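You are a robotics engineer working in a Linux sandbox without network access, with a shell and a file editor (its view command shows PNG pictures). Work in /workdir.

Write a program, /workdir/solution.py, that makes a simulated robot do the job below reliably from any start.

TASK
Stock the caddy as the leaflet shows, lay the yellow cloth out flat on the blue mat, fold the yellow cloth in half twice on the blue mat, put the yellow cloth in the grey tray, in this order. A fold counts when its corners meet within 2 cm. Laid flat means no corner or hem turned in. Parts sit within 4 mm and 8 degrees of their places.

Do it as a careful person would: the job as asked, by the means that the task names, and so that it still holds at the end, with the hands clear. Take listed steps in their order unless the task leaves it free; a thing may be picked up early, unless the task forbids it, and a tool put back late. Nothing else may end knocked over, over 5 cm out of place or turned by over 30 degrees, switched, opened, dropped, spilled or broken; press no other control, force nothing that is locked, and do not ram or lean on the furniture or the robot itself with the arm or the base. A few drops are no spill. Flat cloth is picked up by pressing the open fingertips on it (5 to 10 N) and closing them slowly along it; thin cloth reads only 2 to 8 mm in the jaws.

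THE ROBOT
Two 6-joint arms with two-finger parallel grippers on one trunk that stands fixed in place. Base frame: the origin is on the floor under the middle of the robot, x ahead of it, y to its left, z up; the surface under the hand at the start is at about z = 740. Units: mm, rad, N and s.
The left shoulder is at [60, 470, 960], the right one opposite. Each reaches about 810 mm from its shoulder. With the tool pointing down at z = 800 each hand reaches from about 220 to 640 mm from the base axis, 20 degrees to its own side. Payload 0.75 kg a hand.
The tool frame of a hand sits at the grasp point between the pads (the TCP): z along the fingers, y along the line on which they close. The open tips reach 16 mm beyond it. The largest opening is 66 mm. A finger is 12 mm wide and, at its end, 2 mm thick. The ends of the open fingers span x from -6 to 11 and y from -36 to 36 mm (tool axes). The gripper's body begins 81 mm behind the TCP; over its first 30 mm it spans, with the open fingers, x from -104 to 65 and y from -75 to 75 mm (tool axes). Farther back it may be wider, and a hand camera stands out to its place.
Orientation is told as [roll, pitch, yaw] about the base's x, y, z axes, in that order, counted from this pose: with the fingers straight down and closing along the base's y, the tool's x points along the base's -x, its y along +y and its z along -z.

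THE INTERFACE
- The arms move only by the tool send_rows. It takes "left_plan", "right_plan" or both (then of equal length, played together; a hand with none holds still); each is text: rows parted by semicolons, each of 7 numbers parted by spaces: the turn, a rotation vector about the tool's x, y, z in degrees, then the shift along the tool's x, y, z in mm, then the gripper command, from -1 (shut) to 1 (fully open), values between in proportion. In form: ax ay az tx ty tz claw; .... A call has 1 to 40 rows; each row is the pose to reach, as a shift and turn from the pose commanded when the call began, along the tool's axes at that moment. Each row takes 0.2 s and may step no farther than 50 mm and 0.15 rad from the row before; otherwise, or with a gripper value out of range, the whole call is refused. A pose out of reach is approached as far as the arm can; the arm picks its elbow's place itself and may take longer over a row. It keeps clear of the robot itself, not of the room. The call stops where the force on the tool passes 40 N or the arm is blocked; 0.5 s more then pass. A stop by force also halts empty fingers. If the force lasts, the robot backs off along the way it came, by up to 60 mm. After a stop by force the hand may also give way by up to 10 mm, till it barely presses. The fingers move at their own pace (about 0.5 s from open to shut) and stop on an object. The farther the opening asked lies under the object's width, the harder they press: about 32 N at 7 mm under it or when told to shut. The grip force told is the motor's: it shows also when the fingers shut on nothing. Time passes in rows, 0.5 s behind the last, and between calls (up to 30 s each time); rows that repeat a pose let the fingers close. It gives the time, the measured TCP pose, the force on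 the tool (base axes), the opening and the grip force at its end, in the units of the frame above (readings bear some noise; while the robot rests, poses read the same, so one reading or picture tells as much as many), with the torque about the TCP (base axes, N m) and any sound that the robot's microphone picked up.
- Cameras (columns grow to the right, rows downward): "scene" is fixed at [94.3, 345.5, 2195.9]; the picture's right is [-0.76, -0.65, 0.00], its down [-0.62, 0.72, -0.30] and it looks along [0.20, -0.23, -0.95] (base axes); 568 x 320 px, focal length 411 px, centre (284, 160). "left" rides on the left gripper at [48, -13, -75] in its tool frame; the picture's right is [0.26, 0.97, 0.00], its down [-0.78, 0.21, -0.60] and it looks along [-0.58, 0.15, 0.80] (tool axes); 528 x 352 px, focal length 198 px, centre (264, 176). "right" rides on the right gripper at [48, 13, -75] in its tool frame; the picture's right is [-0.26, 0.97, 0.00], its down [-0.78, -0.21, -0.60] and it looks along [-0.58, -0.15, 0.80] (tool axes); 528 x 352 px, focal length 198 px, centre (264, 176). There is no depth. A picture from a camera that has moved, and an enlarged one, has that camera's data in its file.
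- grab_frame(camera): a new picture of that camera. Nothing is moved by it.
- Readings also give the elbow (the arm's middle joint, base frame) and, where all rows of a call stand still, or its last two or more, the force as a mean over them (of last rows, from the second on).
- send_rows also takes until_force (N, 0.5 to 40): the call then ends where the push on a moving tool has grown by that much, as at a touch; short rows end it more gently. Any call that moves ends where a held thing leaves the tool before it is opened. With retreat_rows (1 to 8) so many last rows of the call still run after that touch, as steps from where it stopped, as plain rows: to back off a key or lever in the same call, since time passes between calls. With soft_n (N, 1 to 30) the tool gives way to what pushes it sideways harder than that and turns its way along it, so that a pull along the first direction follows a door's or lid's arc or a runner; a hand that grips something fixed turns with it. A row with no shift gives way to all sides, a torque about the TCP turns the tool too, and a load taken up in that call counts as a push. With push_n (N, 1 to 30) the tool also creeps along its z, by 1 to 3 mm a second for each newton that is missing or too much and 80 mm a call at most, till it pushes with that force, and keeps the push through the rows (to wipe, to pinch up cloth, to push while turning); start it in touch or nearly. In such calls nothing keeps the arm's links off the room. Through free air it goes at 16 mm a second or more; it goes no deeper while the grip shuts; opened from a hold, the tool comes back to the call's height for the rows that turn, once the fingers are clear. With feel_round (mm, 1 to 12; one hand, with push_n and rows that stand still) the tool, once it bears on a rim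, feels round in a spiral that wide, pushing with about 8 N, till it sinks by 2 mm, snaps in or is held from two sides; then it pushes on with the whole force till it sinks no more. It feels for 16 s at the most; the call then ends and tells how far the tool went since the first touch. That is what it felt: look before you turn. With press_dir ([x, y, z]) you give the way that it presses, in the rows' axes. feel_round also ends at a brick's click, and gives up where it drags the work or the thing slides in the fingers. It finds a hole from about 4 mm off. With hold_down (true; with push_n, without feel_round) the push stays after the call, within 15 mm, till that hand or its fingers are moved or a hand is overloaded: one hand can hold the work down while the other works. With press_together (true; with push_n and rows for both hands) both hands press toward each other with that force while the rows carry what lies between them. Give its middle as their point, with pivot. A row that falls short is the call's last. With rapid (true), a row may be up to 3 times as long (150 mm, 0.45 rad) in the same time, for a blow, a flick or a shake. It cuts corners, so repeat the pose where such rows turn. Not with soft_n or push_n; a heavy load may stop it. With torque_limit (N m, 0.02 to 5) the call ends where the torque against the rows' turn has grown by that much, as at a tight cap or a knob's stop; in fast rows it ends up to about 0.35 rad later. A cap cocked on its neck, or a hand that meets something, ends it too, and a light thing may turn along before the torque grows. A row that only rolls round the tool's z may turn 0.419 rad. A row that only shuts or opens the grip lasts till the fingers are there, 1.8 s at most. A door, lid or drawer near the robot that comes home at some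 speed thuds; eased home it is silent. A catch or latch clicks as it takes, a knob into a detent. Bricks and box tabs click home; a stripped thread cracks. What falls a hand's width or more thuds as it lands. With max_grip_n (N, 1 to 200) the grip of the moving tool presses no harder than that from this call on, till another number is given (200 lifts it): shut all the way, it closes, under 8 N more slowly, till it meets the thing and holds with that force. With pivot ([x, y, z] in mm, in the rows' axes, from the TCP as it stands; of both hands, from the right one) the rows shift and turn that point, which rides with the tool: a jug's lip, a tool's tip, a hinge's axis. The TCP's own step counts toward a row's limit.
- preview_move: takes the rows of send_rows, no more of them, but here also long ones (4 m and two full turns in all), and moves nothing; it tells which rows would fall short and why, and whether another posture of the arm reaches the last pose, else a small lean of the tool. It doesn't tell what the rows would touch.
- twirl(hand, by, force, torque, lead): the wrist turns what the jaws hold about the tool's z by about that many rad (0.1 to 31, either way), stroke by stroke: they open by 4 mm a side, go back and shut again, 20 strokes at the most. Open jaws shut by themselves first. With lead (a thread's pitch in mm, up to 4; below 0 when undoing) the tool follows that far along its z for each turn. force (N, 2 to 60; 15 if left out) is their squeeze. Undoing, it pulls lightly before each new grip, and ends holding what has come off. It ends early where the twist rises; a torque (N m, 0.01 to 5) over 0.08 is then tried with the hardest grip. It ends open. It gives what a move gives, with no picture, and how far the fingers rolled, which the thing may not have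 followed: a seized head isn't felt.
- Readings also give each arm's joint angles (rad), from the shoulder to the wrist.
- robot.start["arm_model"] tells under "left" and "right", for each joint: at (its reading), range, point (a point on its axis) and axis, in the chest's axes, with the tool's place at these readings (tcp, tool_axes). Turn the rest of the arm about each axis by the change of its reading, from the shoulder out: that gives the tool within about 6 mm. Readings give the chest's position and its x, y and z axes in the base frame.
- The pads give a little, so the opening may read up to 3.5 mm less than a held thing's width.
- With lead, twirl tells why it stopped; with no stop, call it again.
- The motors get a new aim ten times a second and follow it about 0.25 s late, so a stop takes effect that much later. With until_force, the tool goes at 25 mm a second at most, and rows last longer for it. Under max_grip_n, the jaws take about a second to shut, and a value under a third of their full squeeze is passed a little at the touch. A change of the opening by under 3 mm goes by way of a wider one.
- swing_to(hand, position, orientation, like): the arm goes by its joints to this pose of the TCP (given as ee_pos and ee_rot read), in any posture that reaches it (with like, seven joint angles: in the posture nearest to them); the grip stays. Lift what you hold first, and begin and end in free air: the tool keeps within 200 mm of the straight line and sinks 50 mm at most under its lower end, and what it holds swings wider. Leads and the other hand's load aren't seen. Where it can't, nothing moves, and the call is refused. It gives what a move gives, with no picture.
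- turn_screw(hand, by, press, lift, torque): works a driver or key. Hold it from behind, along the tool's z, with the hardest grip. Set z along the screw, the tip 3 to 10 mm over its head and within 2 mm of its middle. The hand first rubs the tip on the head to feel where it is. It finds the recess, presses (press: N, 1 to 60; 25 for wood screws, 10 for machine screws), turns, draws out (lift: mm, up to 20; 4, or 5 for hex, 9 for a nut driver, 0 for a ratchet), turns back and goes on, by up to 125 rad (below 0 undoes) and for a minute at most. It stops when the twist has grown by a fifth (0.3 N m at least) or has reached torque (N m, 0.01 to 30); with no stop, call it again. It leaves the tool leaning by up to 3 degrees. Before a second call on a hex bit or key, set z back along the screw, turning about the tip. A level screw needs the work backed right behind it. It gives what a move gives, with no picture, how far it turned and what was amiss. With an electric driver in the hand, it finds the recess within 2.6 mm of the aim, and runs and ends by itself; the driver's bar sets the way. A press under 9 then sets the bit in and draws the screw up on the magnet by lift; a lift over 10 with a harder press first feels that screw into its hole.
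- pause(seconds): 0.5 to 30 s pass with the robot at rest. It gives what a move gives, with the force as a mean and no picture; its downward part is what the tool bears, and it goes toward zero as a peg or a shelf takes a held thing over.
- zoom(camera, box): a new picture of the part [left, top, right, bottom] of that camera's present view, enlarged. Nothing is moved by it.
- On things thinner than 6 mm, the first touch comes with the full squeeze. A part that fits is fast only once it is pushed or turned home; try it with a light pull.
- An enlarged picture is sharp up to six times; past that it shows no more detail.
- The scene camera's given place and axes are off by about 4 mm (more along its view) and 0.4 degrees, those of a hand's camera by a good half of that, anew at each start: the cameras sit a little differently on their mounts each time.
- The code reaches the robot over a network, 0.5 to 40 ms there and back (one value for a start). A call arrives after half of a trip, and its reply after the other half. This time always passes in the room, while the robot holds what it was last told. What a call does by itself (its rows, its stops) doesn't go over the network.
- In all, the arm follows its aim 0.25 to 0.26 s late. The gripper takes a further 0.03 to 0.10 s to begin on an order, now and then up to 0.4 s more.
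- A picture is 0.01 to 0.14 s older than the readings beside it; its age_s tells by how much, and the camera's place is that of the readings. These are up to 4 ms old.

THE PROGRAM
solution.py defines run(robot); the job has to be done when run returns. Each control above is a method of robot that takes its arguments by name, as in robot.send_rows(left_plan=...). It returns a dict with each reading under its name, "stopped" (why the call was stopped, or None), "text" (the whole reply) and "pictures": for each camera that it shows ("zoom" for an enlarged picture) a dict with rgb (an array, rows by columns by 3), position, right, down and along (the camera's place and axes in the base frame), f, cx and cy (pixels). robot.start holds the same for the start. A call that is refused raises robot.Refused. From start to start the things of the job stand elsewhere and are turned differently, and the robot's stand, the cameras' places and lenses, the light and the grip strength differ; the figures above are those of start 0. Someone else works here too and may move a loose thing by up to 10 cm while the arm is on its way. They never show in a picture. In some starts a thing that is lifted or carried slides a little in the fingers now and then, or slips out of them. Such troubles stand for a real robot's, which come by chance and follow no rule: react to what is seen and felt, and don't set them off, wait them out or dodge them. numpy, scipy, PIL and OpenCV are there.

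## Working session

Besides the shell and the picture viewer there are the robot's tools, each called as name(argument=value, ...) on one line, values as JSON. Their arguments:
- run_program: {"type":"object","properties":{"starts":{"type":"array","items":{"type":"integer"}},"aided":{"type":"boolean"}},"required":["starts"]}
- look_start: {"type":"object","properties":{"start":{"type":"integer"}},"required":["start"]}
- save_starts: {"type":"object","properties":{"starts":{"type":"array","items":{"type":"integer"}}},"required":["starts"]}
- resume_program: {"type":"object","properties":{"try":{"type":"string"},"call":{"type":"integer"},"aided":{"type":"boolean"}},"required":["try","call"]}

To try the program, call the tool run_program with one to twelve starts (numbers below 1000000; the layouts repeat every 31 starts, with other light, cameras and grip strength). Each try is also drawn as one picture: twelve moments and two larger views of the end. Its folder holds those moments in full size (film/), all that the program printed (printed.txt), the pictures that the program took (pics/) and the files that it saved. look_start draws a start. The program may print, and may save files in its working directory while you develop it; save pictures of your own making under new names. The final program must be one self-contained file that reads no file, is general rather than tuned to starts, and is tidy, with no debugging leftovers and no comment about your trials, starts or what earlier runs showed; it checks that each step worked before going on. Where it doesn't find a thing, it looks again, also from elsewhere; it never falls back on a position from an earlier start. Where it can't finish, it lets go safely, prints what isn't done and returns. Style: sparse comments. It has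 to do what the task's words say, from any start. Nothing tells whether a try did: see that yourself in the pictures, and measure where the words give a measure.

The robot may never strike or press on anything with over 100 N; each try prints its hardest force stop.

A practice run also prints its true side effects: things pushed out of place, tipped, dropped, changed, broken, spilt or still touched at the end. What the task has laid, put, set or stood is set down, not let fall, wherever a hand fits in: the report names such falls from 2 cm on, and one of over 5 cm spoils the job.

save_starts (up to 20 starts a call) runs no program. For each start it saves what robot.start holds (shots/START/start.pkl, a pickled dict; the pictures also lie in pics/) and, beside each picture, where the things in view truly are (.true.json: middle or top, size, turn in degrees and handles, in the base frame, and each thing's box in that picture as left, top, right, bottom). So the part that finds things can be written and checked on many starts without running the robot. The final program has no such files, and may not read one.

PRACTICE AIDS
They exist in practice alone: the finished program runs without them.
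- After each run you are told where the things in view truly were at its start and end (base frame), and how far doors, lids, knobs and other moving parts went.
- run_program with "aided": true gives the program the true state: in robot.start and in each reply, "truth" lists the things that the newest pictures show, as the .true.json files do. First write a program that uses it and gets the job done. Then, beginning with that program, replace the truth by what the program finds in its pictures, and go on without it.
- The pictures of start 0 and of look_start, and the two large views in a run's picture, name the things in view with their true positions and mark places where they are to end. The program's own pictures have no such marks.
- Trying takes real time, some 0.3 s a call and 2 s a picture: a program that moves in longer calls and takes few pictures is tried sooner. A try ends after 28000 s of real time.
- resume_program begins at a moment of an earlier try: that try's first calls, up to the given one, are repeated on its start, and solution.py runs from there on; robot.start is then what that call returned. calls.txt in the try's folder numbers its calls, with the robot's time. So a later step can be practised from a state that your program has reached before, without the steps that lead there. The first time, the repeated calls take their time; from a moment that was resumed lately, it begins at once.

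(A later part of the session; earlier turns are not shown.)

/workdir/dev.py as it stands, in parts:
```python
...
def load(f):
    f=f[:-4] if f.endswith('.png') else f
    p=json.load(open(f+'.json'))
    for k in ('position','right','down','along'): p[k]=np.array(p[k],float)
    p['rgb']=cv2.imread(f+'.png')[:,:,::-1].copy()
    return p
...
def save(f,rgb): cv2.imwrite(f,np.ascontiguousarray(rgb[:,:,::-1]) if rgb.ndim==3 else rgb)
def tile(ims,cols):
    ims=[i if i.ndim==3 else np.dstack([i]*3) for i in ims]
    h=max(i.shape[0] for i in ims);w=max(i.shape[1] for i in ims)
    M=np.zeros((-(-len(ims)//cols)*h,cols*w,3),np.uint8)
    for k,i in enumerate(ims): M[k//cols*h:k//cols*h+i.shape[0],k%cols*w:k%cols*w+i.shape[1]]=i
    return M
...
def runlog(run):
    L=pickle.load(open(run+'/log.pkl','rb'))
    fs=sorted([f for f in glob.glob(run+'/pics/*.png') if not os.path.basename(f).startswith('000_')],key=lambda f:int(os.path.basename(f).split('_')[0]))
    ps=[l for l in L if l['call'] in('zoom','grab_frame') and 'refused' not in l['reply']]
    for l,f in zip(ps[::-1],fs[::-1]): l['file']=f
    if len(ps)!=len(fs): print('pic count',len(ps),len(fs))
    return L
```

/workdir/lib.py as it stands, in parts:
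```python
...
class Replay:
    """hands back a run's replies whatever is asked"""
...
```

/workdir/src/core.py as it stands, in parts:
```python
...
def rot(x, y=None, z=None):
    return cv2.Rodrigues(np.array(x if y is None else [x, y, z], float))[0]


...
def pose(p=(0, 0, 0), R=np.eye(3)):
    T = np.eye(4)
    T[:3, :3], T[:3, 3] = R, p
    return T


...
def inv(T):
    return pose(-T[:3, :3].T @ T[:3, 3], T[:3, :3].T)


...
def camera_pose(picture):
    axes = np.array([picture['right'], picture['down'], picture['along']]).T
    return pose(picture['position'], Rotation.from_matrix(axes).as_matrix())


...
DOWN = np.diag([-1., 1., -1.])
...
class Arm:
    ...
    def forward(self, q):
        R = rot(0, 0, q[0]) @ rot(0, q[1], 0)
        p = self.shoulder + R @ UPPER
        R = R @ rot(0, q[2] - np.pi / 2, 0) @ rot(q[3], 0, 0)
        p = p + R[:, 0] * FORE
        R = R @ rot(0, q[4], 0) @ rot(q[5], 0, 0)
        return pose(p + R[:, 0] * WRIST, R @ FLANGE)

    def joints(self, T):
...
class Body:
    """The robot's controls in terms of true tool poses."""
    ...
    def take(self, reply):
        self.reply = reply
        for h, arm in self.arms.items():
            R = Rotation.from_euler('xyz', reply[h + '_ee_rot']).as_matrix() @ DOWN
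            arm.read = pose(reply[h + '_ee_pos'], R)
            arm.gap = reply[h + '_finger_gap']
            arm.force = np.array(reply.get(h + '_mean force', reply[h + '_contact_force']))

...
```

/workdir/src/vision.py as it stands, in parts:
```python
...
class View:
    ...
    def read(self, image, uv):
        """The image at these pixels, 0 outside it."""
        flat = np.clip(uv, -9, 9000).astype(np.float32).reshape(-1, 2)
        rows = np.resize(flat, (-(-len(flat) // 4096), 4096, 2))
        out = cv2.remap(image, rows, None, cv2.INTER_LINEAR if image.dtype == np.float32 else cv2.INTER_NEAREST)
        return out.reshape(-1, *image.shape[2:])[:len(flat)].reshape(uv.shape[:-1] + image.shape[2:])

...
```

run_program(starts=[0,6,18], aided=true)

```text
start 0: the program ran to its end; ended at 311 s after 258 calls; force stops 0; side effects: none; picture: runs/011_start0/film.png
truly, at the start (base frame, mm): cleaning caddy middle [337.0, 392.0, 757.0], turned -90.0 degrees; alcohol dispenser middle [497.0, 369.0, 789.0], turned 37.0 degrees; flux remover can middle [498.0, 217.0, 804.0], turned -12.0 degrees; lacquer bottle middle [482.0, 449.0, 786.0], turned 27.0 degrees; swab tube middle [571.0, 330.0, 792.0], turned 67.0 degrees; flux bottle middle [430.0, 539.0, 790.0], turned 180.0 degrees; solder tube middle [517.0, 121.0, 782.0], turned 8.0 degrees; yellow cloth middle [602.0, -264.0, 756.0], its own corners [[558.0, -303.0, 741.0], [620.0, -352.0, 751.0], [721.0, -196.0, 741.0], [554.0, -226.0, 747.0]], 27% lying open; blue mat top [425.0, 60.0, 742.0], turned -90.0 degrees; clean tray top [358.0, -275.0, 744.0], turned -90.0 degrees; grey tray middle [358.0, -275.0, 750.0], turned -90.0 degrees
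truly, at the end (base frame, mm): cleaning caddy middle [337.0, 392.0, 757.0], turned -90.0 degrees; alcohol dispenser middle [363.0, 451.0, 794.0], turned 76.0 degrees; flux remover can middle [365.0, 385.0, 807.0], turned -43.0 degrees; lacquer bottle middle [365.0, 325.0, 791.0], turned 109.0 degrees; swab tube middle [300.0, 451.0, 797.0], turned 77.0 degrees; flux bottle middle [430.0, 539.0, 790.0], turned 180.0 degrees; solder tube middle [517.0, 121.0, 782.0], turned 8.0 degrees; yellow cloth middle [602.0, -264.0, 756.0], its own corners [[558.0, -303.0, 741.0], [620.0, -352.0, 751.0], [721.0, -196.0, 741.0], [554.0, -226.0, 747.0]], 27% lying open; blue mat top [425.0, 60.0, 742.0], turned -90.0 degrees; clean tray top [358.0, -275.0, 744.0], turned -90.0 degrees
Traceback (most recent call last):
  File "solution.py", line 1178, in run
    main(Logged(robot))
    ~~~~^^^^^^^^^^^^^^^
  File "solution.py", line 1189, in run
    note('=====',p.name,b.reply['time_s']);k.stock(p)
                                           ~~~~~~~^^^
  File "solution.py", line 1152, in stock
    raise Failed('the %s did not go into the caddy' % part.name)
<run_path>.Failed: the flux bottle did not go into the caddy

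start 6: the program ran to its end; ended at 202 s after 187 calls; force stops 0; side effects: none; picture: runs/011_start6/film.png
truly, at the start (base frame, mm): cleaning caddy middle [384.0, 315.0, 757.0], turned 178.0 degrees; alcohol dispenser middle [609.0, 276.0, 789.0], turned 121.0 degrees; flux remover can middle [726.0, 336.0, 802.0], turned -114.0 degrees; lacquer bottle middle [476.0, 54.0, 788.0], turned 116.0 degrees; swab tube middle [520.0, 231.0, 792.0], turned 147.0 degrees; flux bottle middle [282.0, 458.0, 790.0], turned -61.0 degrees; solder tube middle [268.0, 65.0, 782.0], turned -11.0 degrees; yellow cloth middle [624.0, -411.0, 756.0], its own corners [[578.0, -442.0, 741.0], [622.0, -503.0, 754.0], [723.0, -362.0, 741.0], [593.0, -348.0, 741.0]], 31% lying open; blue mat top [425.0, -40.0, 742.0], turned -90.0 degrees; clean tray top [358.0, -375.0, 744.0], turned -90.0 degrees; grey tray middle [358.0, -375.0, 750.0], turned -90.0 degrees
truly, at the end (base frame, mm): cleaning caddy middle [384.0, 315.0, 757.0], turned 178.0 degrees; alcohol dispenser middle [443.0, 286.0, 794.0], turned 115.0 degrees; flux remover can middle [376.0, 288.0, 807.0], turned -117.0 degrees; lacquer bottle middle [316.0, 291.0, 791.0], turned 141.0 degrees; swab tube middle [446.0, 350.0, 797.0], turned 97.0 degrees; flux bottle middle [377.0, 351.0, 795.0], turned -155.0 degrees; solder tube middle [319.0, 352.0, 785.0], turned -32.0 degrees; yellow cloth middle [624.0, -411.0, 756.0], its own corners [[578.0, -442.0, 741.0], [622.0, -503.0, 754.0], [723.0, -362.0, 741.0], [593.0, -348.0, 741.0]], 31% lying open; blue mat top [425.0, -40.0, 742.0], turned -90.0 degrees; clean tray top [358.0, -375.0, 744.0], turned -90.0 degrees; grey tray middle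 [358.0, -375.0, 750.0], turned -90.0 degrees

start 18: the program ran to its end; ended at 376 s after 270 calls; force stops 0; side effects: clean solder is still touched; picture: runs/011_start18/film.png
truly, at the start (base frame, mm): cleaning caddy middle [408.0, 450.0, 757.0], turned -71.0 degrees; alcohol dispenser middle [630.0, 523.0, 789.0], turned -150.0 degrees; flux remover can middle [704.0, 309.0, 802.0], turned -93.0 degrees; lacquer bottle middle [317.0, 261.0, 786.0], turned 11.0 degrees; swab tube middle [417.0, 99.0, 794.0], turned -24.0 degrees; flux bottle middle [531.0, 101.0, 792.0], turned -18.0 degrees; solder tube middle [769.0, 362.0, 780.0], turned -66.0 degrees; yellow cloth middle [599.0, -358.0, 756.0], its own corners [[551.0, -399.0, 740.0], [622.0, -437.0, 750.0], [680.0, -252.0, 741.0], [541.0, -348.0, 746.0]], 27% lying open; blue mat top [425.0, 10.0, 742.0], turned -90.0 degrees; clean tray top [358.0, -325.0, 744.0], turned -90.0 degrees; grey tray middle [358.0, -325.0, 750.0], turned -90.0 degrees
truly, at the end (base frame, mm): cleaning caddy middle [407.0, 450.0, 757.0], turned -71.0 degrees; alcohol dispenser middle [413.0, 515.0, 794.0], turned -147.0 degrees; flux remover can middle [436.0, 452.0, 807.0], turned 38.0 degrees; lacquer bottle middle [455.0, 396.0, 791.0], turned 157.0 degrees; swab tube middle [353.0, 494.0, 797.0], turned 27.0 degrees; flux bottle middle [377.0, 431.0, 795.0], turned 43.0 degrees; solder tube middle [443.0, 434.0, 1035.0], turned -74.0 degrees; yellow cloth middle [599.0, -358.0, 756.0], its own corners [[551.0, -399.0, 740.0], [622.0, -437.0, 750.0], [680.0, -252.0, 741.0], [541.0, -348.0, 746.0]], 27% lying open; blue mat top [425.0, 10.0, 742.0], turned -90.0 degrees; clean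 tray top [358.0, -325.0, 744.0], turned -90.0 degrees; grey tray middle [358.0, -325.0, 750.0], turned -90.0 degrees
Traceback (most recent call last):
  File "solution.py", line 1178, in run
    main(Logged(robot))
    ~~~~^^^^^^^^^^^^^^^
  File "solution.py", line 1189, in run
    note('=====',p.name,b.reply['time_s']);k.stock(p)
                                           ~~~~~~~^^^
  File "solution.py", line 1152, in stock
    raise Failed('the %s did not go into the caddy' % part.name)
<run_path>.Failed: the solder tube did not go into the caddy
```

```bash
cd /workdir; sed -n '/=====/,$p' runs/011_start6/notes.txt | grep -v 'fit' | sed 's/  */ /g' | cut -c1-120 | head -62; echo; sed -n '/===== flux b/,$p' runs/011_start0/notes.txt | sed 's/  */ /g' | cut -c1-100| head -14;  echo; sed -n '/===== solder/,$p' runs/011_start18/notes.txt | sed 's/  */ /g' | cut -c1-100| head -24
```

```text
[17] ===== alcohol dispenser 30.80
[17] best alcohol dispenser 15.00
[23] down [1.04 0.67 1.26] [ 1.2 -1.2 2.3]
[24] down [0.51 0.62 0.18] [0.6 0.2 1.4]
[26] closed 51.00
[28] hold [0.09 1.29 0.22] [-0.25 -0.33 -0. ] 51.00
[28] best alcohol dispenser 13.41
[30] hold [-0.03 -0.01 -0.17] [ 0.01 0.01 -0. ] 51.00
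[31] doubt swab tube [0.] [1.]
[32] lower 46.00 [-1.09 2.15 46.07] [-0.39 -0.52] [-0.4 -0.5 0.5] [ 0.54 1. 1. -1. -1. 0.67]
[33] hold [-0.18 0.06 1.56] [ 0.25 -0.09 -0. ] 51.00
[34] doubt swab tube [0.] [1.]
[34] search swab tube [545. 197.] 0.00 0.09 6
[35] lower 39.00 [ 0.12 1.02 38.01] [ 0.06 -0.02] [-0.6 -0.7 -0.3] [ 1. 1. 1. -1. -1. 1.]
[36] lower 35.00 [ 0.61 0.28 35.01] [-0.04 0.02] [-0.2 0.2 0.5] [-1. 1. 1. -0.89 -1. 1. ]
[37] lower 33.00 [-0.46 0.57 31.9 ] [ 0.32 -0.14] [-1.8 0. -0.1] [-1. 1. 1. -0.83 -1. 1. ]
[38] lower 31.50 [ 0.29 -0.46 31.71] [ 0.06 -0.02] [ 4.6 -1.4 -2.8] [-1. -0.71 1. -0.66 -1. -1. ]
[39] lower 30.50 [-0.06 -0.19 29.52] [-0.3 0.01] [ 3.6 -2.9 -2.9] [-0.44 -0.4 1. -0.47 -1. 1. ]
[40] lower 21.00 [ 0.38 0.45 22.73] [-0.25 0.12] [0.6 0.2 0.2] [ 0.97 1. 1. -1. -1. 1. ]
[41] lower -2 [ 1.02 -0.11 1.33] [-0.15 0.07] [-1.2 -0.1 4. ] [-0.5 1. 1. -1. -1. 0.97]
[45] doubt alcohol dispenser [0.25] [0.62]
[45] search alcohol dispenser [449. 311.] 0.00 0.55 437
[46] sits [ 0.78 0.02 -0.68]
[46] ===== flux remover can 68.20
[46] best flux remover can 10.50
[52] down [1.42 0.75 4.61] [ 0.1 -0.9 1.8]
[53] down [1.19 0.89 3.3 ] [-8.2 1.3 0.9]
[55] closed 41.00
[57] hold [-0.93 0.18 0.31] [-0.38 1.19 0. ] 41.00
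[57] best flux remover can 14.48
[59] hold [-0.06 0.13 0.07] [ 0.09 -0.07 0. ] 41.00
[60] doubt swab tube [0.] [0.89]
[60] search swab tube [524. 215.] 0.00 0.14 42
[61] lower 46.00 [-1.56 5.69 44.61] [ 0.02 -0.73] [-0.5 -0.1 1.1] [ 1. 1. 1. 1. -1. -1.]
[62] hold [ 0.03 -0.14 -0.18] [-0.4 0.2 -0. ] 41.00
[63] doubt swab tube [0.] [0.89]
[63] search swab tube [494. 227.] 0.00 0.07 14
[64] lower 39.00 [-0.32 -1.92 38.99] [-0.31 0.23] [ 0.4 -0.3 0. ] [-1. 1. 1. 1. -1. -1.]
[65] lower 35.00 [ 0.51 1.1 34.3 ] [ 0.02 -0.1 ] [-0.5 -1.2 0.6] [ 1. 1. 1. -1. -1. 1.]
[66] lower 33.00 [ 0.45 1.95 32.26] [-0.13 -0.61] [-1. -0.3 1.1] [-1. 1. 1. 1. -1. -1.]
[67] lower 31.50 [ 2.05 0.84 32.37] [-0.33 -0.2 ] [-0.9 -0.9 1.1] [ 1. 1. 1. -1. -1. 1.]
[68] lower 30.50 [ 1.92 -0.05 31.54] [-0.49 0.04] [ 0.1 -0.4 1.7] [-1. 1. 1. -1. -1. -1.]
[69] lower 21.00 [ 0.74 0.16 21.45] [-0.01 -0.35] [0.7 0.5 0.6] [-1. 1. 1. 1. -1. -1.]
[70] lower -2 [ 2.42 -0.47 -0.31] [-0.47 -0.18] [-1.3 0.7 5.3] [-1. 1. 1. 1. -1. -1.]
[74] doubt flux remover can [0.23] [0.33]
[74] search flux remover can [377. 296.] 0.00 0.71 179
[75] sits [ 0.5 0.05 -0.34]
[75] ===== lacquer bottle 95.30
[75] best lacquer bottle 14.10
[81] down [ 0.42 0.2 -0.54] [-0.1 -1. 2.2]
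[82] down [-0.08 1.15 0.65] [-1. 1.3 2.5]
[84] closed 36.50
[86] hold [0.94 0.14 0.7 ] [-0.03 0.18 0. ] 36.50
[86] best lacquer bottle 13.09
[88] hold [-0.06 0.1 0.23] [ 0.08 -0.07 0. ] 36.50
[89] doubt swab tube [0.] [1.]
[89] search swab tube [623. 188.] 0.00 0.18 1
[89] doubt flux bottle [0.11] [0.78]
[89] search flux bottle [275. 470.] 0.00 0.39 88
[90] lower 46.00 [ 3.24 1.69 46.43] [-0.38 -0.34] [0.3 0. 1.3] [ 1. 1. 1. 1. -1. -1.]
[91] hold [ 0.04 -0.16 -0.73] [-0.22 0.79 -0. ] 36.50
[92] doubt swab tube [0.28] [1.]

[133] ===== flux bottle 145.20
[133] best flux bottle 15.00
[136] doubt flux bottle [0.18] [1.]
[136] search flux bottle [440. 545.] 0.00 0.38 82
[136] fit flux bottle left 60 / 113 rms 0.55 y 1.63 d [-9.9 -5.38 -0.02 0.02 0. -0. ]
[137] fit flux bottle left 41 / 113 rms 1.22 y 0.39 d [ 0.29 0.03 0.06 0.01 0. -0. ]
[142] search flux bottle [752. 128.] 0.00 0.26 251
[149] search flux bottle [428. 539.] 0.00 0.55 338
[149] fit flux bottle left 66 / 109 rms 0.58 y 0.37 d [ 2.05 0.35 -0.03 0.01 -0.01 0. ]
[149] fit flux bottle left 68 / 74 rms 0.52 y 1.04 d [-0.1 0.19 -0.01 0.03 0.01 0. ]
[149] fit flux bottle left 8 / 35 rms 0.50 y 0.63 d [-0.12 0.17 -0.03 0.01 0.01 0. ]
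[149] best flux bottle 15.00
[152] doubt flux bottle [0.18] [0.97]
[152] search flux bottle [440. 542.] 0.00 0.33 78

[162] ===== solder tube 185.80
[162] best solder tube 6.90
[166] fit solder tube left 37 / 57 rms 1.58 y 1.67 d [0.83 0.08 0.21 0.02 0.01 0. ]
[168] down [ 1.28 -0.69 3.8 ] [-7.4 1.3 2.7]
[169] down [-0.52 -0.32 -1.28] [0.3 0.2 1.1]
[171] closed 19.20
[173] fit solder tube left 55 / 55 rms 0.53 y 0.98 d [ 0.41 -1.15 -0.05 1.22 -0.71 0. ]
[173] hold [ 0.41 -1.15 -0.05] [ 1.23 -0.71 0. ] 19.20
[173] best solder tube 12.61
[175] fit solder tube left 54 / 54 rms 0.60 y 1.08 d [-1.12 0.01 0.65 -0.08 -0.21 0. ]
[175] hold [-1.11 0.03 0.67] [-0.08 -0.21 0. ] 19.20
[177] search caddy [362. 404.] 130.00 0.58 5
[177] fit caddy left 5 / 45 rms 0.11 y 0.58 d [ 0.83 -3.05 -0.12 0.03 -0.01 -0.63]
[177] fit caddy scene 3 / 33 rms 0.66 y 0.15 d [ 0.55 -0. 0. 0. 0. -0.41]
[182] search caddy [392. 452.] -60.00 0.76 121
[182] fit caddy left 41 / 58 rms 0.18 y 4.24 d [ 11.13 9.97 0.44 -0.03 0.03 -11.56]
[182] fit caddy scene 107 / 137 rms 0.10 y 0.85 d [ 0.06 -0.06 -0.2 0.04 0.1 -0.05]
[182] doubt caddy [0.43] [0.65]
[182] search caddy [362. 404.] 130.00 0.74 5
[182] fit caddy left 7 / 45 rms 0.23 y 0.55 d [ 0.89 -2.94 -0.05 -0. 0.02 -0.6 ]
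[182] best solder tube 11.93
[184] fit solder tube left 54 / 54 rms 0.59 y 0.29 d [-0.29 -0.06 0.2 -0.1 0.12 0. ]
[184] hold [-0.29 -0.06 0.21] [-0.1 0.12 -0. ] 19.20
[186] search caddy [362. 404.] 130.00 0.52 3
```

```bash
cd /workdir && cat > an11.py <<'E'
from lib import *
import sys
import matplotlib; matplotlib.use('Agg')
E
python3 -c "import matplotlib" 2>&1; cat > an11.py <<'E'
from lib import *
import sys
def series(run,side='left'):
    r=Replay(run);b=Body(r);a=b.arms[side];out=[]
    for i,l in enumerate(r.L):
        if l['call']!='send_rows' or side+'_plan' not in l['args']: continue
        rows=np.array([[float(x) for x in s.split()] for s in l['args'][side+'_plan'].split(';')])
        A=[a.aim@pose(x[3:6],rot(np.radians(x[:3]))) for x in rows]
        q0=a.q;b.take(l['reply']);a.aim=A[-1]
        if l['reply']['stopped'] or 'out of reach' in l['reply']['text']: a.aim=a.read;print('stop',i)
        out.append((i+1,np.array([a.joints(T) for T in A]),a.q,q0))
    return out
if __name__=='__main__':
    np.set_printoptions(precision=1)
    S=series(sys.argv[1]);p=None
    for i,A,q,q0 in S:
        if int(sys.argv[2])<=i<=int(sys.argv[3]): print(i,'daim',(A[-1]-p)*1e3,'dq',(q-q0)*1e3,'lead',(A[-1]-q)*1e3)
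        p=A[-1]
E
python3 an11.py runs/011_start6 29 72 | sed 's/  */ /g'; python3 - <<'E'
from lib import *
L=runlog('runs/011_start0');M=runlog('runs/011_start18');K=runlog('runs/011_start6')
fs=[L[136]['file'],L[134]['file'],M[165]['file'],M[174]['file'],M[175]['file'],M[176]['file'],K[32]['file'],K[33]['file'],K[45]['file']]
save('v/a.png',tile([load(f)['rgb'] for f in fs],3))
E
```

```text
Traceback (most recent call last):
  File "<string>", line 1, in <module>
    import matplotlib
ModuleNotFoundError: No module named 'matplotlib'
29 daim [-108.6 -642.6 1001. 14.1 -312.5 -3.4] dq [-115.2 -678.1 987.8 14.9 -305. -12.6] lead [ 4.2 2.9 -1.2 -20.3 -2.1 11.3]
32 daim [ 2.2 66.4 49.7 -2.1 -116. 0.9] dq [ 1.9 65.6 50.5 0.8 -116.1 2.3] lead [ 4.6 3.7 -2.1 -23.2 -1.9 10. ]
35 daim [ 6.8 21.7 -3.7 -18.9 -15.7 15.4] dq [ 8.3 23.5 -2.8 -19.1 -17.4 14.6] lead [ 3.1 1.9 -3.1 -23.1 -0.3 10.8]
36 daim [-6.4 5.7 2.3 0.2 -9.1 0.6] dq [-1.1 6.3 1.3 0. -9.6 -1.1] lead [ -2.1 1.4 -2.1 -22.9 0.2 12.5]
37 daim [-1.3 3.2 2.6 0.1 -4.9 1.7] dq [-0.4 7.8 -0.9 -0.1 0.1 6.6] lead [ -3. -3.2 1.3 -22.6 -4.8 7.5]
38 daim [ -0.8 -22.4 4.6 0.4 -9. -6.9] dq [-1.4 -0.1 0.9 -0. -5.9 -8.4] lead [ -2.4 -25.5 5. -22.2 -8. 8.9]
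39 daim [ 1.7 4. 4.4 0.4 -5.8 5.4] dq [ -1.1 -1. 10.7 2.6 -15.6 -2.5] lead [ 0.4 -20.4 -1.3 -24.5 1.8 16.9]
40 daim [ 4.4 36.7 0.5 -3.1 -15.4 6.1] dq [ 2.9 13.5 4.3 -2.5 -17.9 6.4] lead [ 1.9 2.8 -5.1 -25.1 4.3 16.6]
41 daim [ -3.1 47. 12.5 -0.3 -59.4 0.3] dq [ -0.7 47. 5.8 -0.3 -50.8 1.8] lead [ -0.5 2.8 1.6 -25.1 -4.3 15.1]
42 daim [0. 0. 0. 0. 0. 0.] dq [ 0.1 0. -0.1 1.3 0.1 -0.8] lead [ -0.6 2.7 1.6 -26.4 -4.3 15.8]
43 daim [ 0.5 -168.7 -83.2 1.5 218.8 -2.9] dq [ -3.1 -146.3 -64. -3.6 206.2 -1.4] lead [ 3. -19.7 -17.5 -21.3 8.3 14.4]
44 daim [0. 0. 0. 0. 0. 0.] dq [-2.7 -0.2 -3.8 3.4 4.1 -4.2] lead [ 5.7 -19.5 -13.7 -24.6 4.2 18.6]
47 daim [ 249. 677.7 -1171. 20.3 7.5 -14.4] dq [ 253.3 689.5 -1242.8 8. 49.4 9.2] lead [ 1.4 -31.2 58.1 -12.4 -37.7 -5. ]
51 daim [ -5.1 -28.7 55.6 0.4 -49.5 -1.4] dq [ -3.7 -5.9 56.6 3.1 -48.7 -4.7] lead [ -0. -54. 57. -15. -38.5 -1.6]
52 daim [ 3.6 49.4 137.8 -4.5 -168.6 -9.2] dq [ 2.7 1.2 177.8 -3.3 -193.3 -10.1] lead [ 0.8 -5.9 17. -16.2 -13.9 -0.6]
53 daim [ -4. 30.8 -26.8 0.5 -1.9 1.7] dq [ 0.9 21.4 0.4 -3.4 -14.8 2.8] lead [ -4. 3.5 -10.1 -12.2 -0.9 -1.7]
54 daim [0. 0. 0. 0. 0. 0.] dq [-0.9 5.7 -7. 6.9 3.5 -5.1] lead [ -3.1 -2.2 -3.1 -19.1 -4.4 3.4]
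55 daim [0. 0. 0. 0. 0. 0.] dq [-2.3 -0.5 -1. 2.7 1.6 -1.9] lead [ -0.9 -1.7 -2.1 -21.8 -6. 5.3]
56 daim [ 1.6 -59.2 -30.1 -0.6 63.4 1.5] dq [ 0.1 -8.9 -49.6 -2.8 79.4 1.7] lead [ 0.6 -52. 17.3 -19.7 -22. 5.1]
58 daim [ -432. -1119. 1661.4 425.8 -456.4 -689.7] dq [ -433.5 -1174.5 1683.4 432.1 -467.5 -698.3] lead [ 2.1 3.5 -4.6 -25.9 -10.9 13.6]
61 daim [ 4.3 105. 59.3 173.6 -144.6 -191.1] dq [ 9.2 106.3 54.8 168.5 -145. -178.2] lead [ -2.8 2.3 -0.1 -20.8 -10.5 0.7]
64 daim [-16.9 23.6 -2.8 54.3 -17. -71.2] dq [ -22.5 24.3 -0.8 86.9 -16. -120.8] lead [ 2.8 1.5 -2.1 -53.5 -11.5 50.3]
65 daim [ 13.6 10.9 2.1 8.8 -13.3 9.5] dq [ 12.8 13.1 2.2 -1.3 -14.7 19.5] lead [ 3.6 -0.7 -2.2 -43.3 -10. 40.3]
66 daim [ -7.2 3.7 1.8 17.4 -4.6 -18.9] dq [ -5.5 6.8 1.4 33.8 2. -32.4] lead [ 1.9 -3.8 -1.8 -59.7 -16.6 53.9]
67 daim [ 6.3 1.3 1.9 10. -11.1 -9.9] dq [ 5.5 0.9 0.7 0.3 -13.1 5.8] lead [ 2.7 -3.3 -0.6 -50.1 -14.7 38.2]
68 daim [ -7.3 3.5 2.1 8.1 -1. -13.4] dq [ -2.1 1.7 3.7 21.1 -6.2 -27.4] lead [ -2.4 -1.5 -2.1 -63. -9.4 52.1]
69 daim [ -1.2 30.5 7.2 88.1 -21.6 -87.1] dq [ -1. 31.6 2.8 52.9 -18.4 -51.4] lead [ -2.7 -2.6 2.3 -27.8 -12.7 16.4]
70 daim [ -0.3 73.9 16.4 284. -52.6 -293.4] dq [ -1.9 72.1 16.5 309.6 -52.1 -323.7] lead [ -1.1 -0.7 2.2 -53.5 -13.2 46.7]
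71 daim [0. 0. 0. 0. 0. 0.] dq [ 2. 0.1 -0.8 -11.7 -1.4 11.5] lead [ -3. -0.8 3. -41.8 -11.8 35.2]
72 daim [ 2.2 -224.4 -89.9 -603. 214.4 633. ] dq [ -3.1 -209.9 -68. -589.8 200.4 624.1] lead [ 2.3 -15.3 -19. -54.9 2.2 44. ]
```

View /workdir/v/a.png

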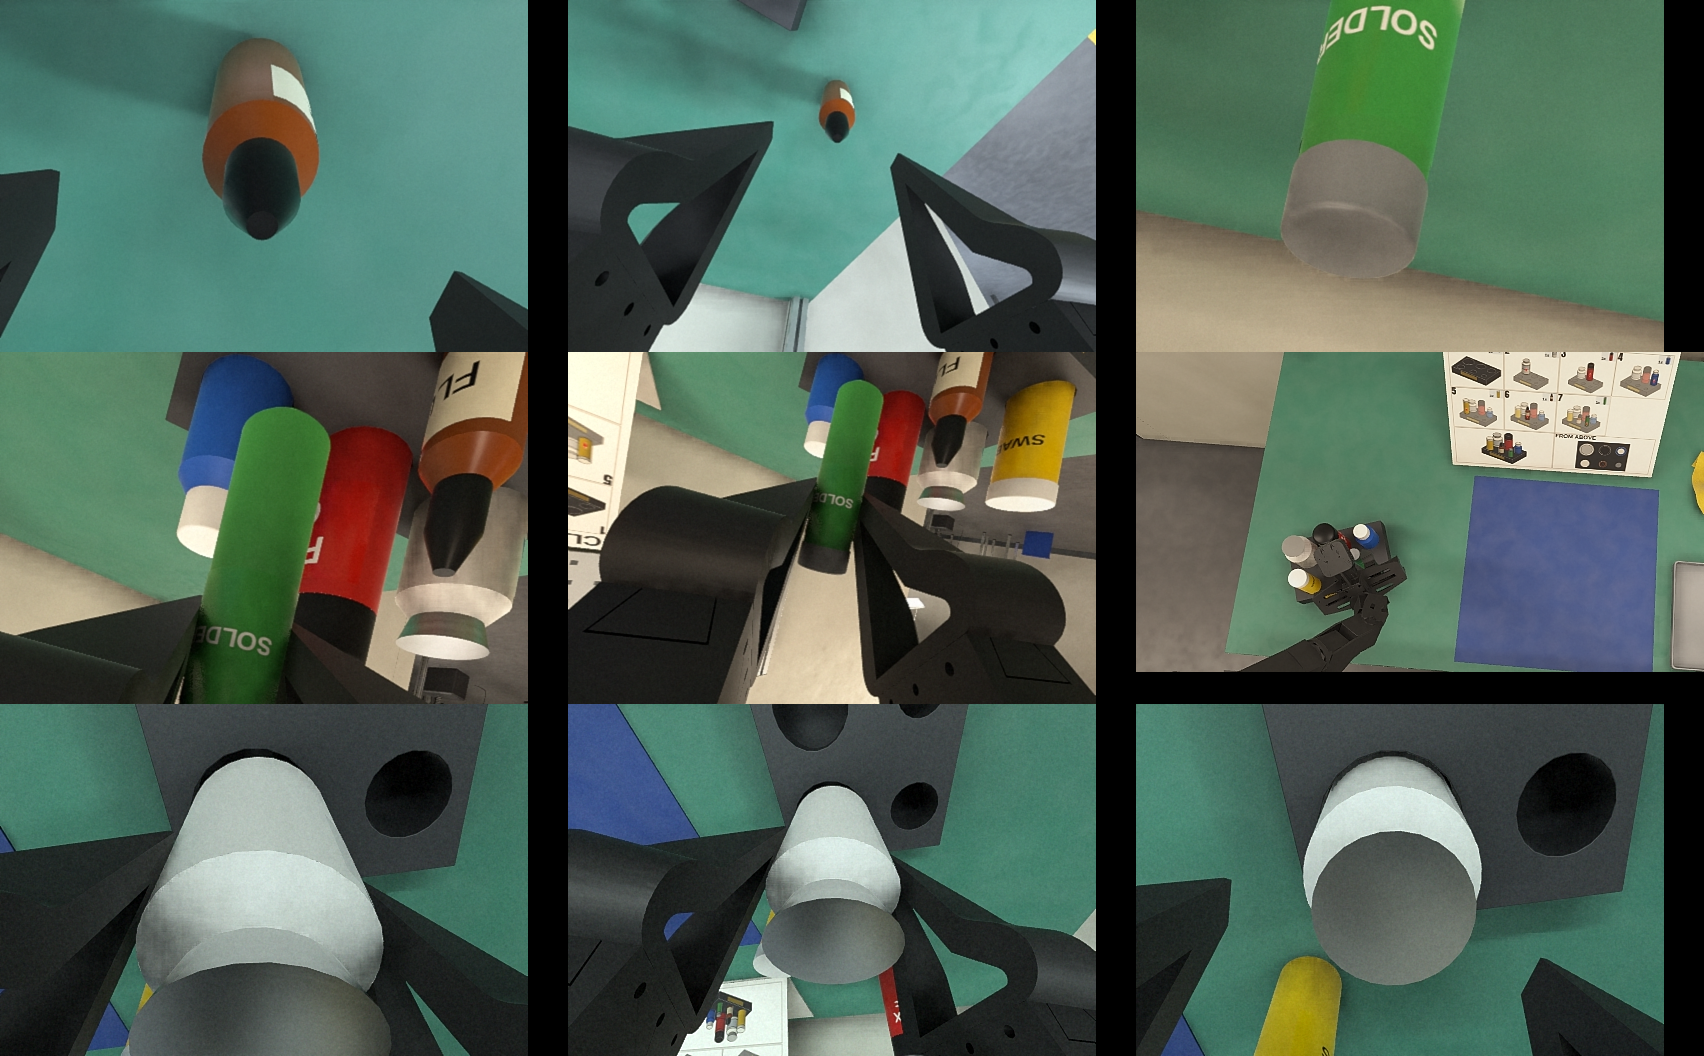

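```bash
cd /workdir && python3 - <<'E' | sed 's/  */ /g'
from lib import *
np.set_printoptions(precision=1)
r=Replay('runs/011_start6');b=Body(r);a=b.left
print(r.start['left_ee_pos'],r.start['left_ee_rot'],r.start['right_ee_rot'])
for i,l in enumerate(r.L[28:58]):
    z=l['reply']
    if 'left_ee_pos' in z:
        b.take(z);j=np.delete(z['left_joint angles'],2)*[-1,1,1,-1,1,-1]
        print(i+29,z['left_ee_pos'],z['left_ee_rot'],(j*1e3).astype(int),(a.q-j)*1e3,a.forward(j)[:3,3]-a.read[:3,3])
    else:
        p=load(l['file']);T=camera_pose(p)@inv(a.mount);print('   cam',T[:3,3],Rotation.from_matrix(T[:3,:3]@DOWN).as_euler('xyz')*1e3,p.get('age_s'))
E
```

```text
[414.1, 769.4, 975.4] [-0.007, 0.014, 0.005] [-0.012, 0.007, 0.004]
29 [440.4, 288.1, 889.6] [0.011, 0.014, -0.407] [-450 340 1693 10 1124 -49] [-1. -0.8 0.5 1.5 -0.7 0.1] [ 0. 0.1 -0.2]
 cam [440.4 287.8 889.8] [ 11.4 14.4 -406.5] 0.038
 cam [440.4 287.8 889.7] [ 11.4 14.4 -406.5] 0.051
32 [440.4, 289.0, 848.6] [0.011, 0.014, -0.409] [-449 405 1744 12 1006 -47] [-0.1 -0.2 0.1 0.3 0.2 0.3] [ 0. -0. -0.1]
 cam [440. 288.8 848.4] [ 11.4 14.6 -407. ] 0.038
 cam [440. 288.8 848.4] [ 11.4 14.6 -407. ] 0.051
35 [442.1, 288.5, 839.3] [-0.005, 0.018, -0.405] [-442 428 1742 -7 990 -31] [ 1.2 0.3 -0.7 0.3 -0.2 -1.1] [-0.5 -0.4 -0. ]
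36 [442.5, 287.8, 836.3] [-0.005, 0.016, -0.405] [-442 435 1742 -7 983 -33] [ 0.1 -0.4 0.6 0.3 -2.8 -0.2] [-0.4 0.1 -0. ]
37 [441.8, 287.9, 833.2] [-0.005, 0.023, -0.412] [-443 442 1742 -7 981 -26] [ 0.7 0.4 -0.2 0.1 -0.7 -0.5] [-0.3 -0.2 0.1]
38 [442.3, 287.0, 833.0] [-0.005, 0.018, -0.405] [-443 442 1744 -9 974 -33] [-0.8 0.3 -1.3 2.1 0.4 -1.9] [-0.3 0.1 -0.2]
39 [441.6, 287.3, 830.8] [-0.003, 0.012, -0.405] [-445 442 1752 -3 960 -37] [ 0.1 -0.8 1.4 -1.2 -1.2 -0.4] [0.2 0.1 0. ]
40 [442.1, 288.0, 824.0] [-0.005, 0.012, -0.407] [-442 456 1756 -5 944 -31] [ 0. -1.2 1.8 -1.7 -3.1 -0. ] [ 0. 0.3 -0.1]
41 [442.9, 287.3, 802.6] [-0.005, 0.014, -0.409] [-442 503 1763 -7 892 -28] [-0.6 -1.2 0.5 -0. -1.9 -1.2] [-0.2 0.4 -0.4]
42 [443.0, 287.5, 802.6] [-0.004, 0.014, -0.409] [-442 503 1763 -5 890 -30] [-0.6 -1.2 0.5 -0.7 0.2 0.1] [ 0.2 0.3 -0.4]
43 [441.7, 285.8, 881.1] [-0.008, 0.01, -0.41] [-445 356 1698 -10 1098 -30] [-0.7 -0.5 1.5 0.6 -1.6 -1.4] [0.2 0.1 0.2]
44 [441.9, 285.1, 882.2] [-0.005, 0.01, -0.41] [-449 356 1695 -5 1103 -35] [ 0.6 -0.7 0.7 -1. -2.5 -0.6] [-0.3 0.1 -0.1]
 cam [441.6 285. 882.3] [ -4.3 11.4 -409. ] 0.037
 cam [441.6 284.8 882.4] [ -4.3 11.2 -409. ] 0.036
47 [730.4, 337.9, 905.2] [-0.012, -0.494, -0.166] [-195 1044 454 2 1150 -26] [-0.1 0.7 -1.1 -0. -0.1 -0.4] [-0.1 0.1 0. ]
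 cam [730. 338.1 905.4] [ -11.5 -494.1 -165.3] 0.053
 cam [-224.4 795.8 1925.9] [-943.9 1255.5 1383.1] 0.045
 cam [730. 338.1 905.4] [ -11.4 -494.2 -165.3] 0.026
51 [729.8, 336.0, 891.5] [-0.011, -0.492, -0.166] [-199 1038 511 5 1100 -30] [ 0.2 0.8 -1.5 0. 1.2 -1.1] [-0. -0.2 0.1]
52 [729.1, 337.4, 839.0] [-0.021, -0.506, -0.15] [-195 1040 688 0 908 -38] [-1. 0.1 -0.7 1.7 -0.1 -3.3] [-0.1 0.5 -0.3]
53 [728.9, 337.5, 825.7] [-0.023, -0.499, -0.15] [-195 1063 686 0 895 -40] [-0.2 -1.6 1.7 -1.8 -2. 1.5] [-0.1 0.4 -0.6]
54 [729.2, 337.9, 824.2] [-0.018, -0.497, -0.15] [-197 1066 684 5 895 -42] [ 0.9 1.2 -3.3 0.1 1.5 -1.7] [-0.5 -0.6 -0.4]
55 [729.0, 336.8, 824.8] [-0.016, -0.497, -0.152] [-199 1068 675 9 901 -45] [ 0.7 -1.4 4.6 -1.2 -2.9 -0.6] [ 0.3 -0.3 0.6]
56 [727.0, 336.9, 842.8] [-0.017, -0.476, -0.152] [-199 1058 630 5 977 -42] [ 0.8 -0.3 0.1 0. 0.5 -1.9] [-0. -0.6 -0.1]
 cam [726.5 336.8 843.1] [ -16.9 -476.6 -151.5] 0.036
58 [372.4, 292.6, 915.4] [0.015, -0.516, -0.23] [-632 -117 2313 440 511 -744] [ 0.4 0.2 0.4 -2.9 -0.9 1.9] [0.2 0.1 0.2]
```

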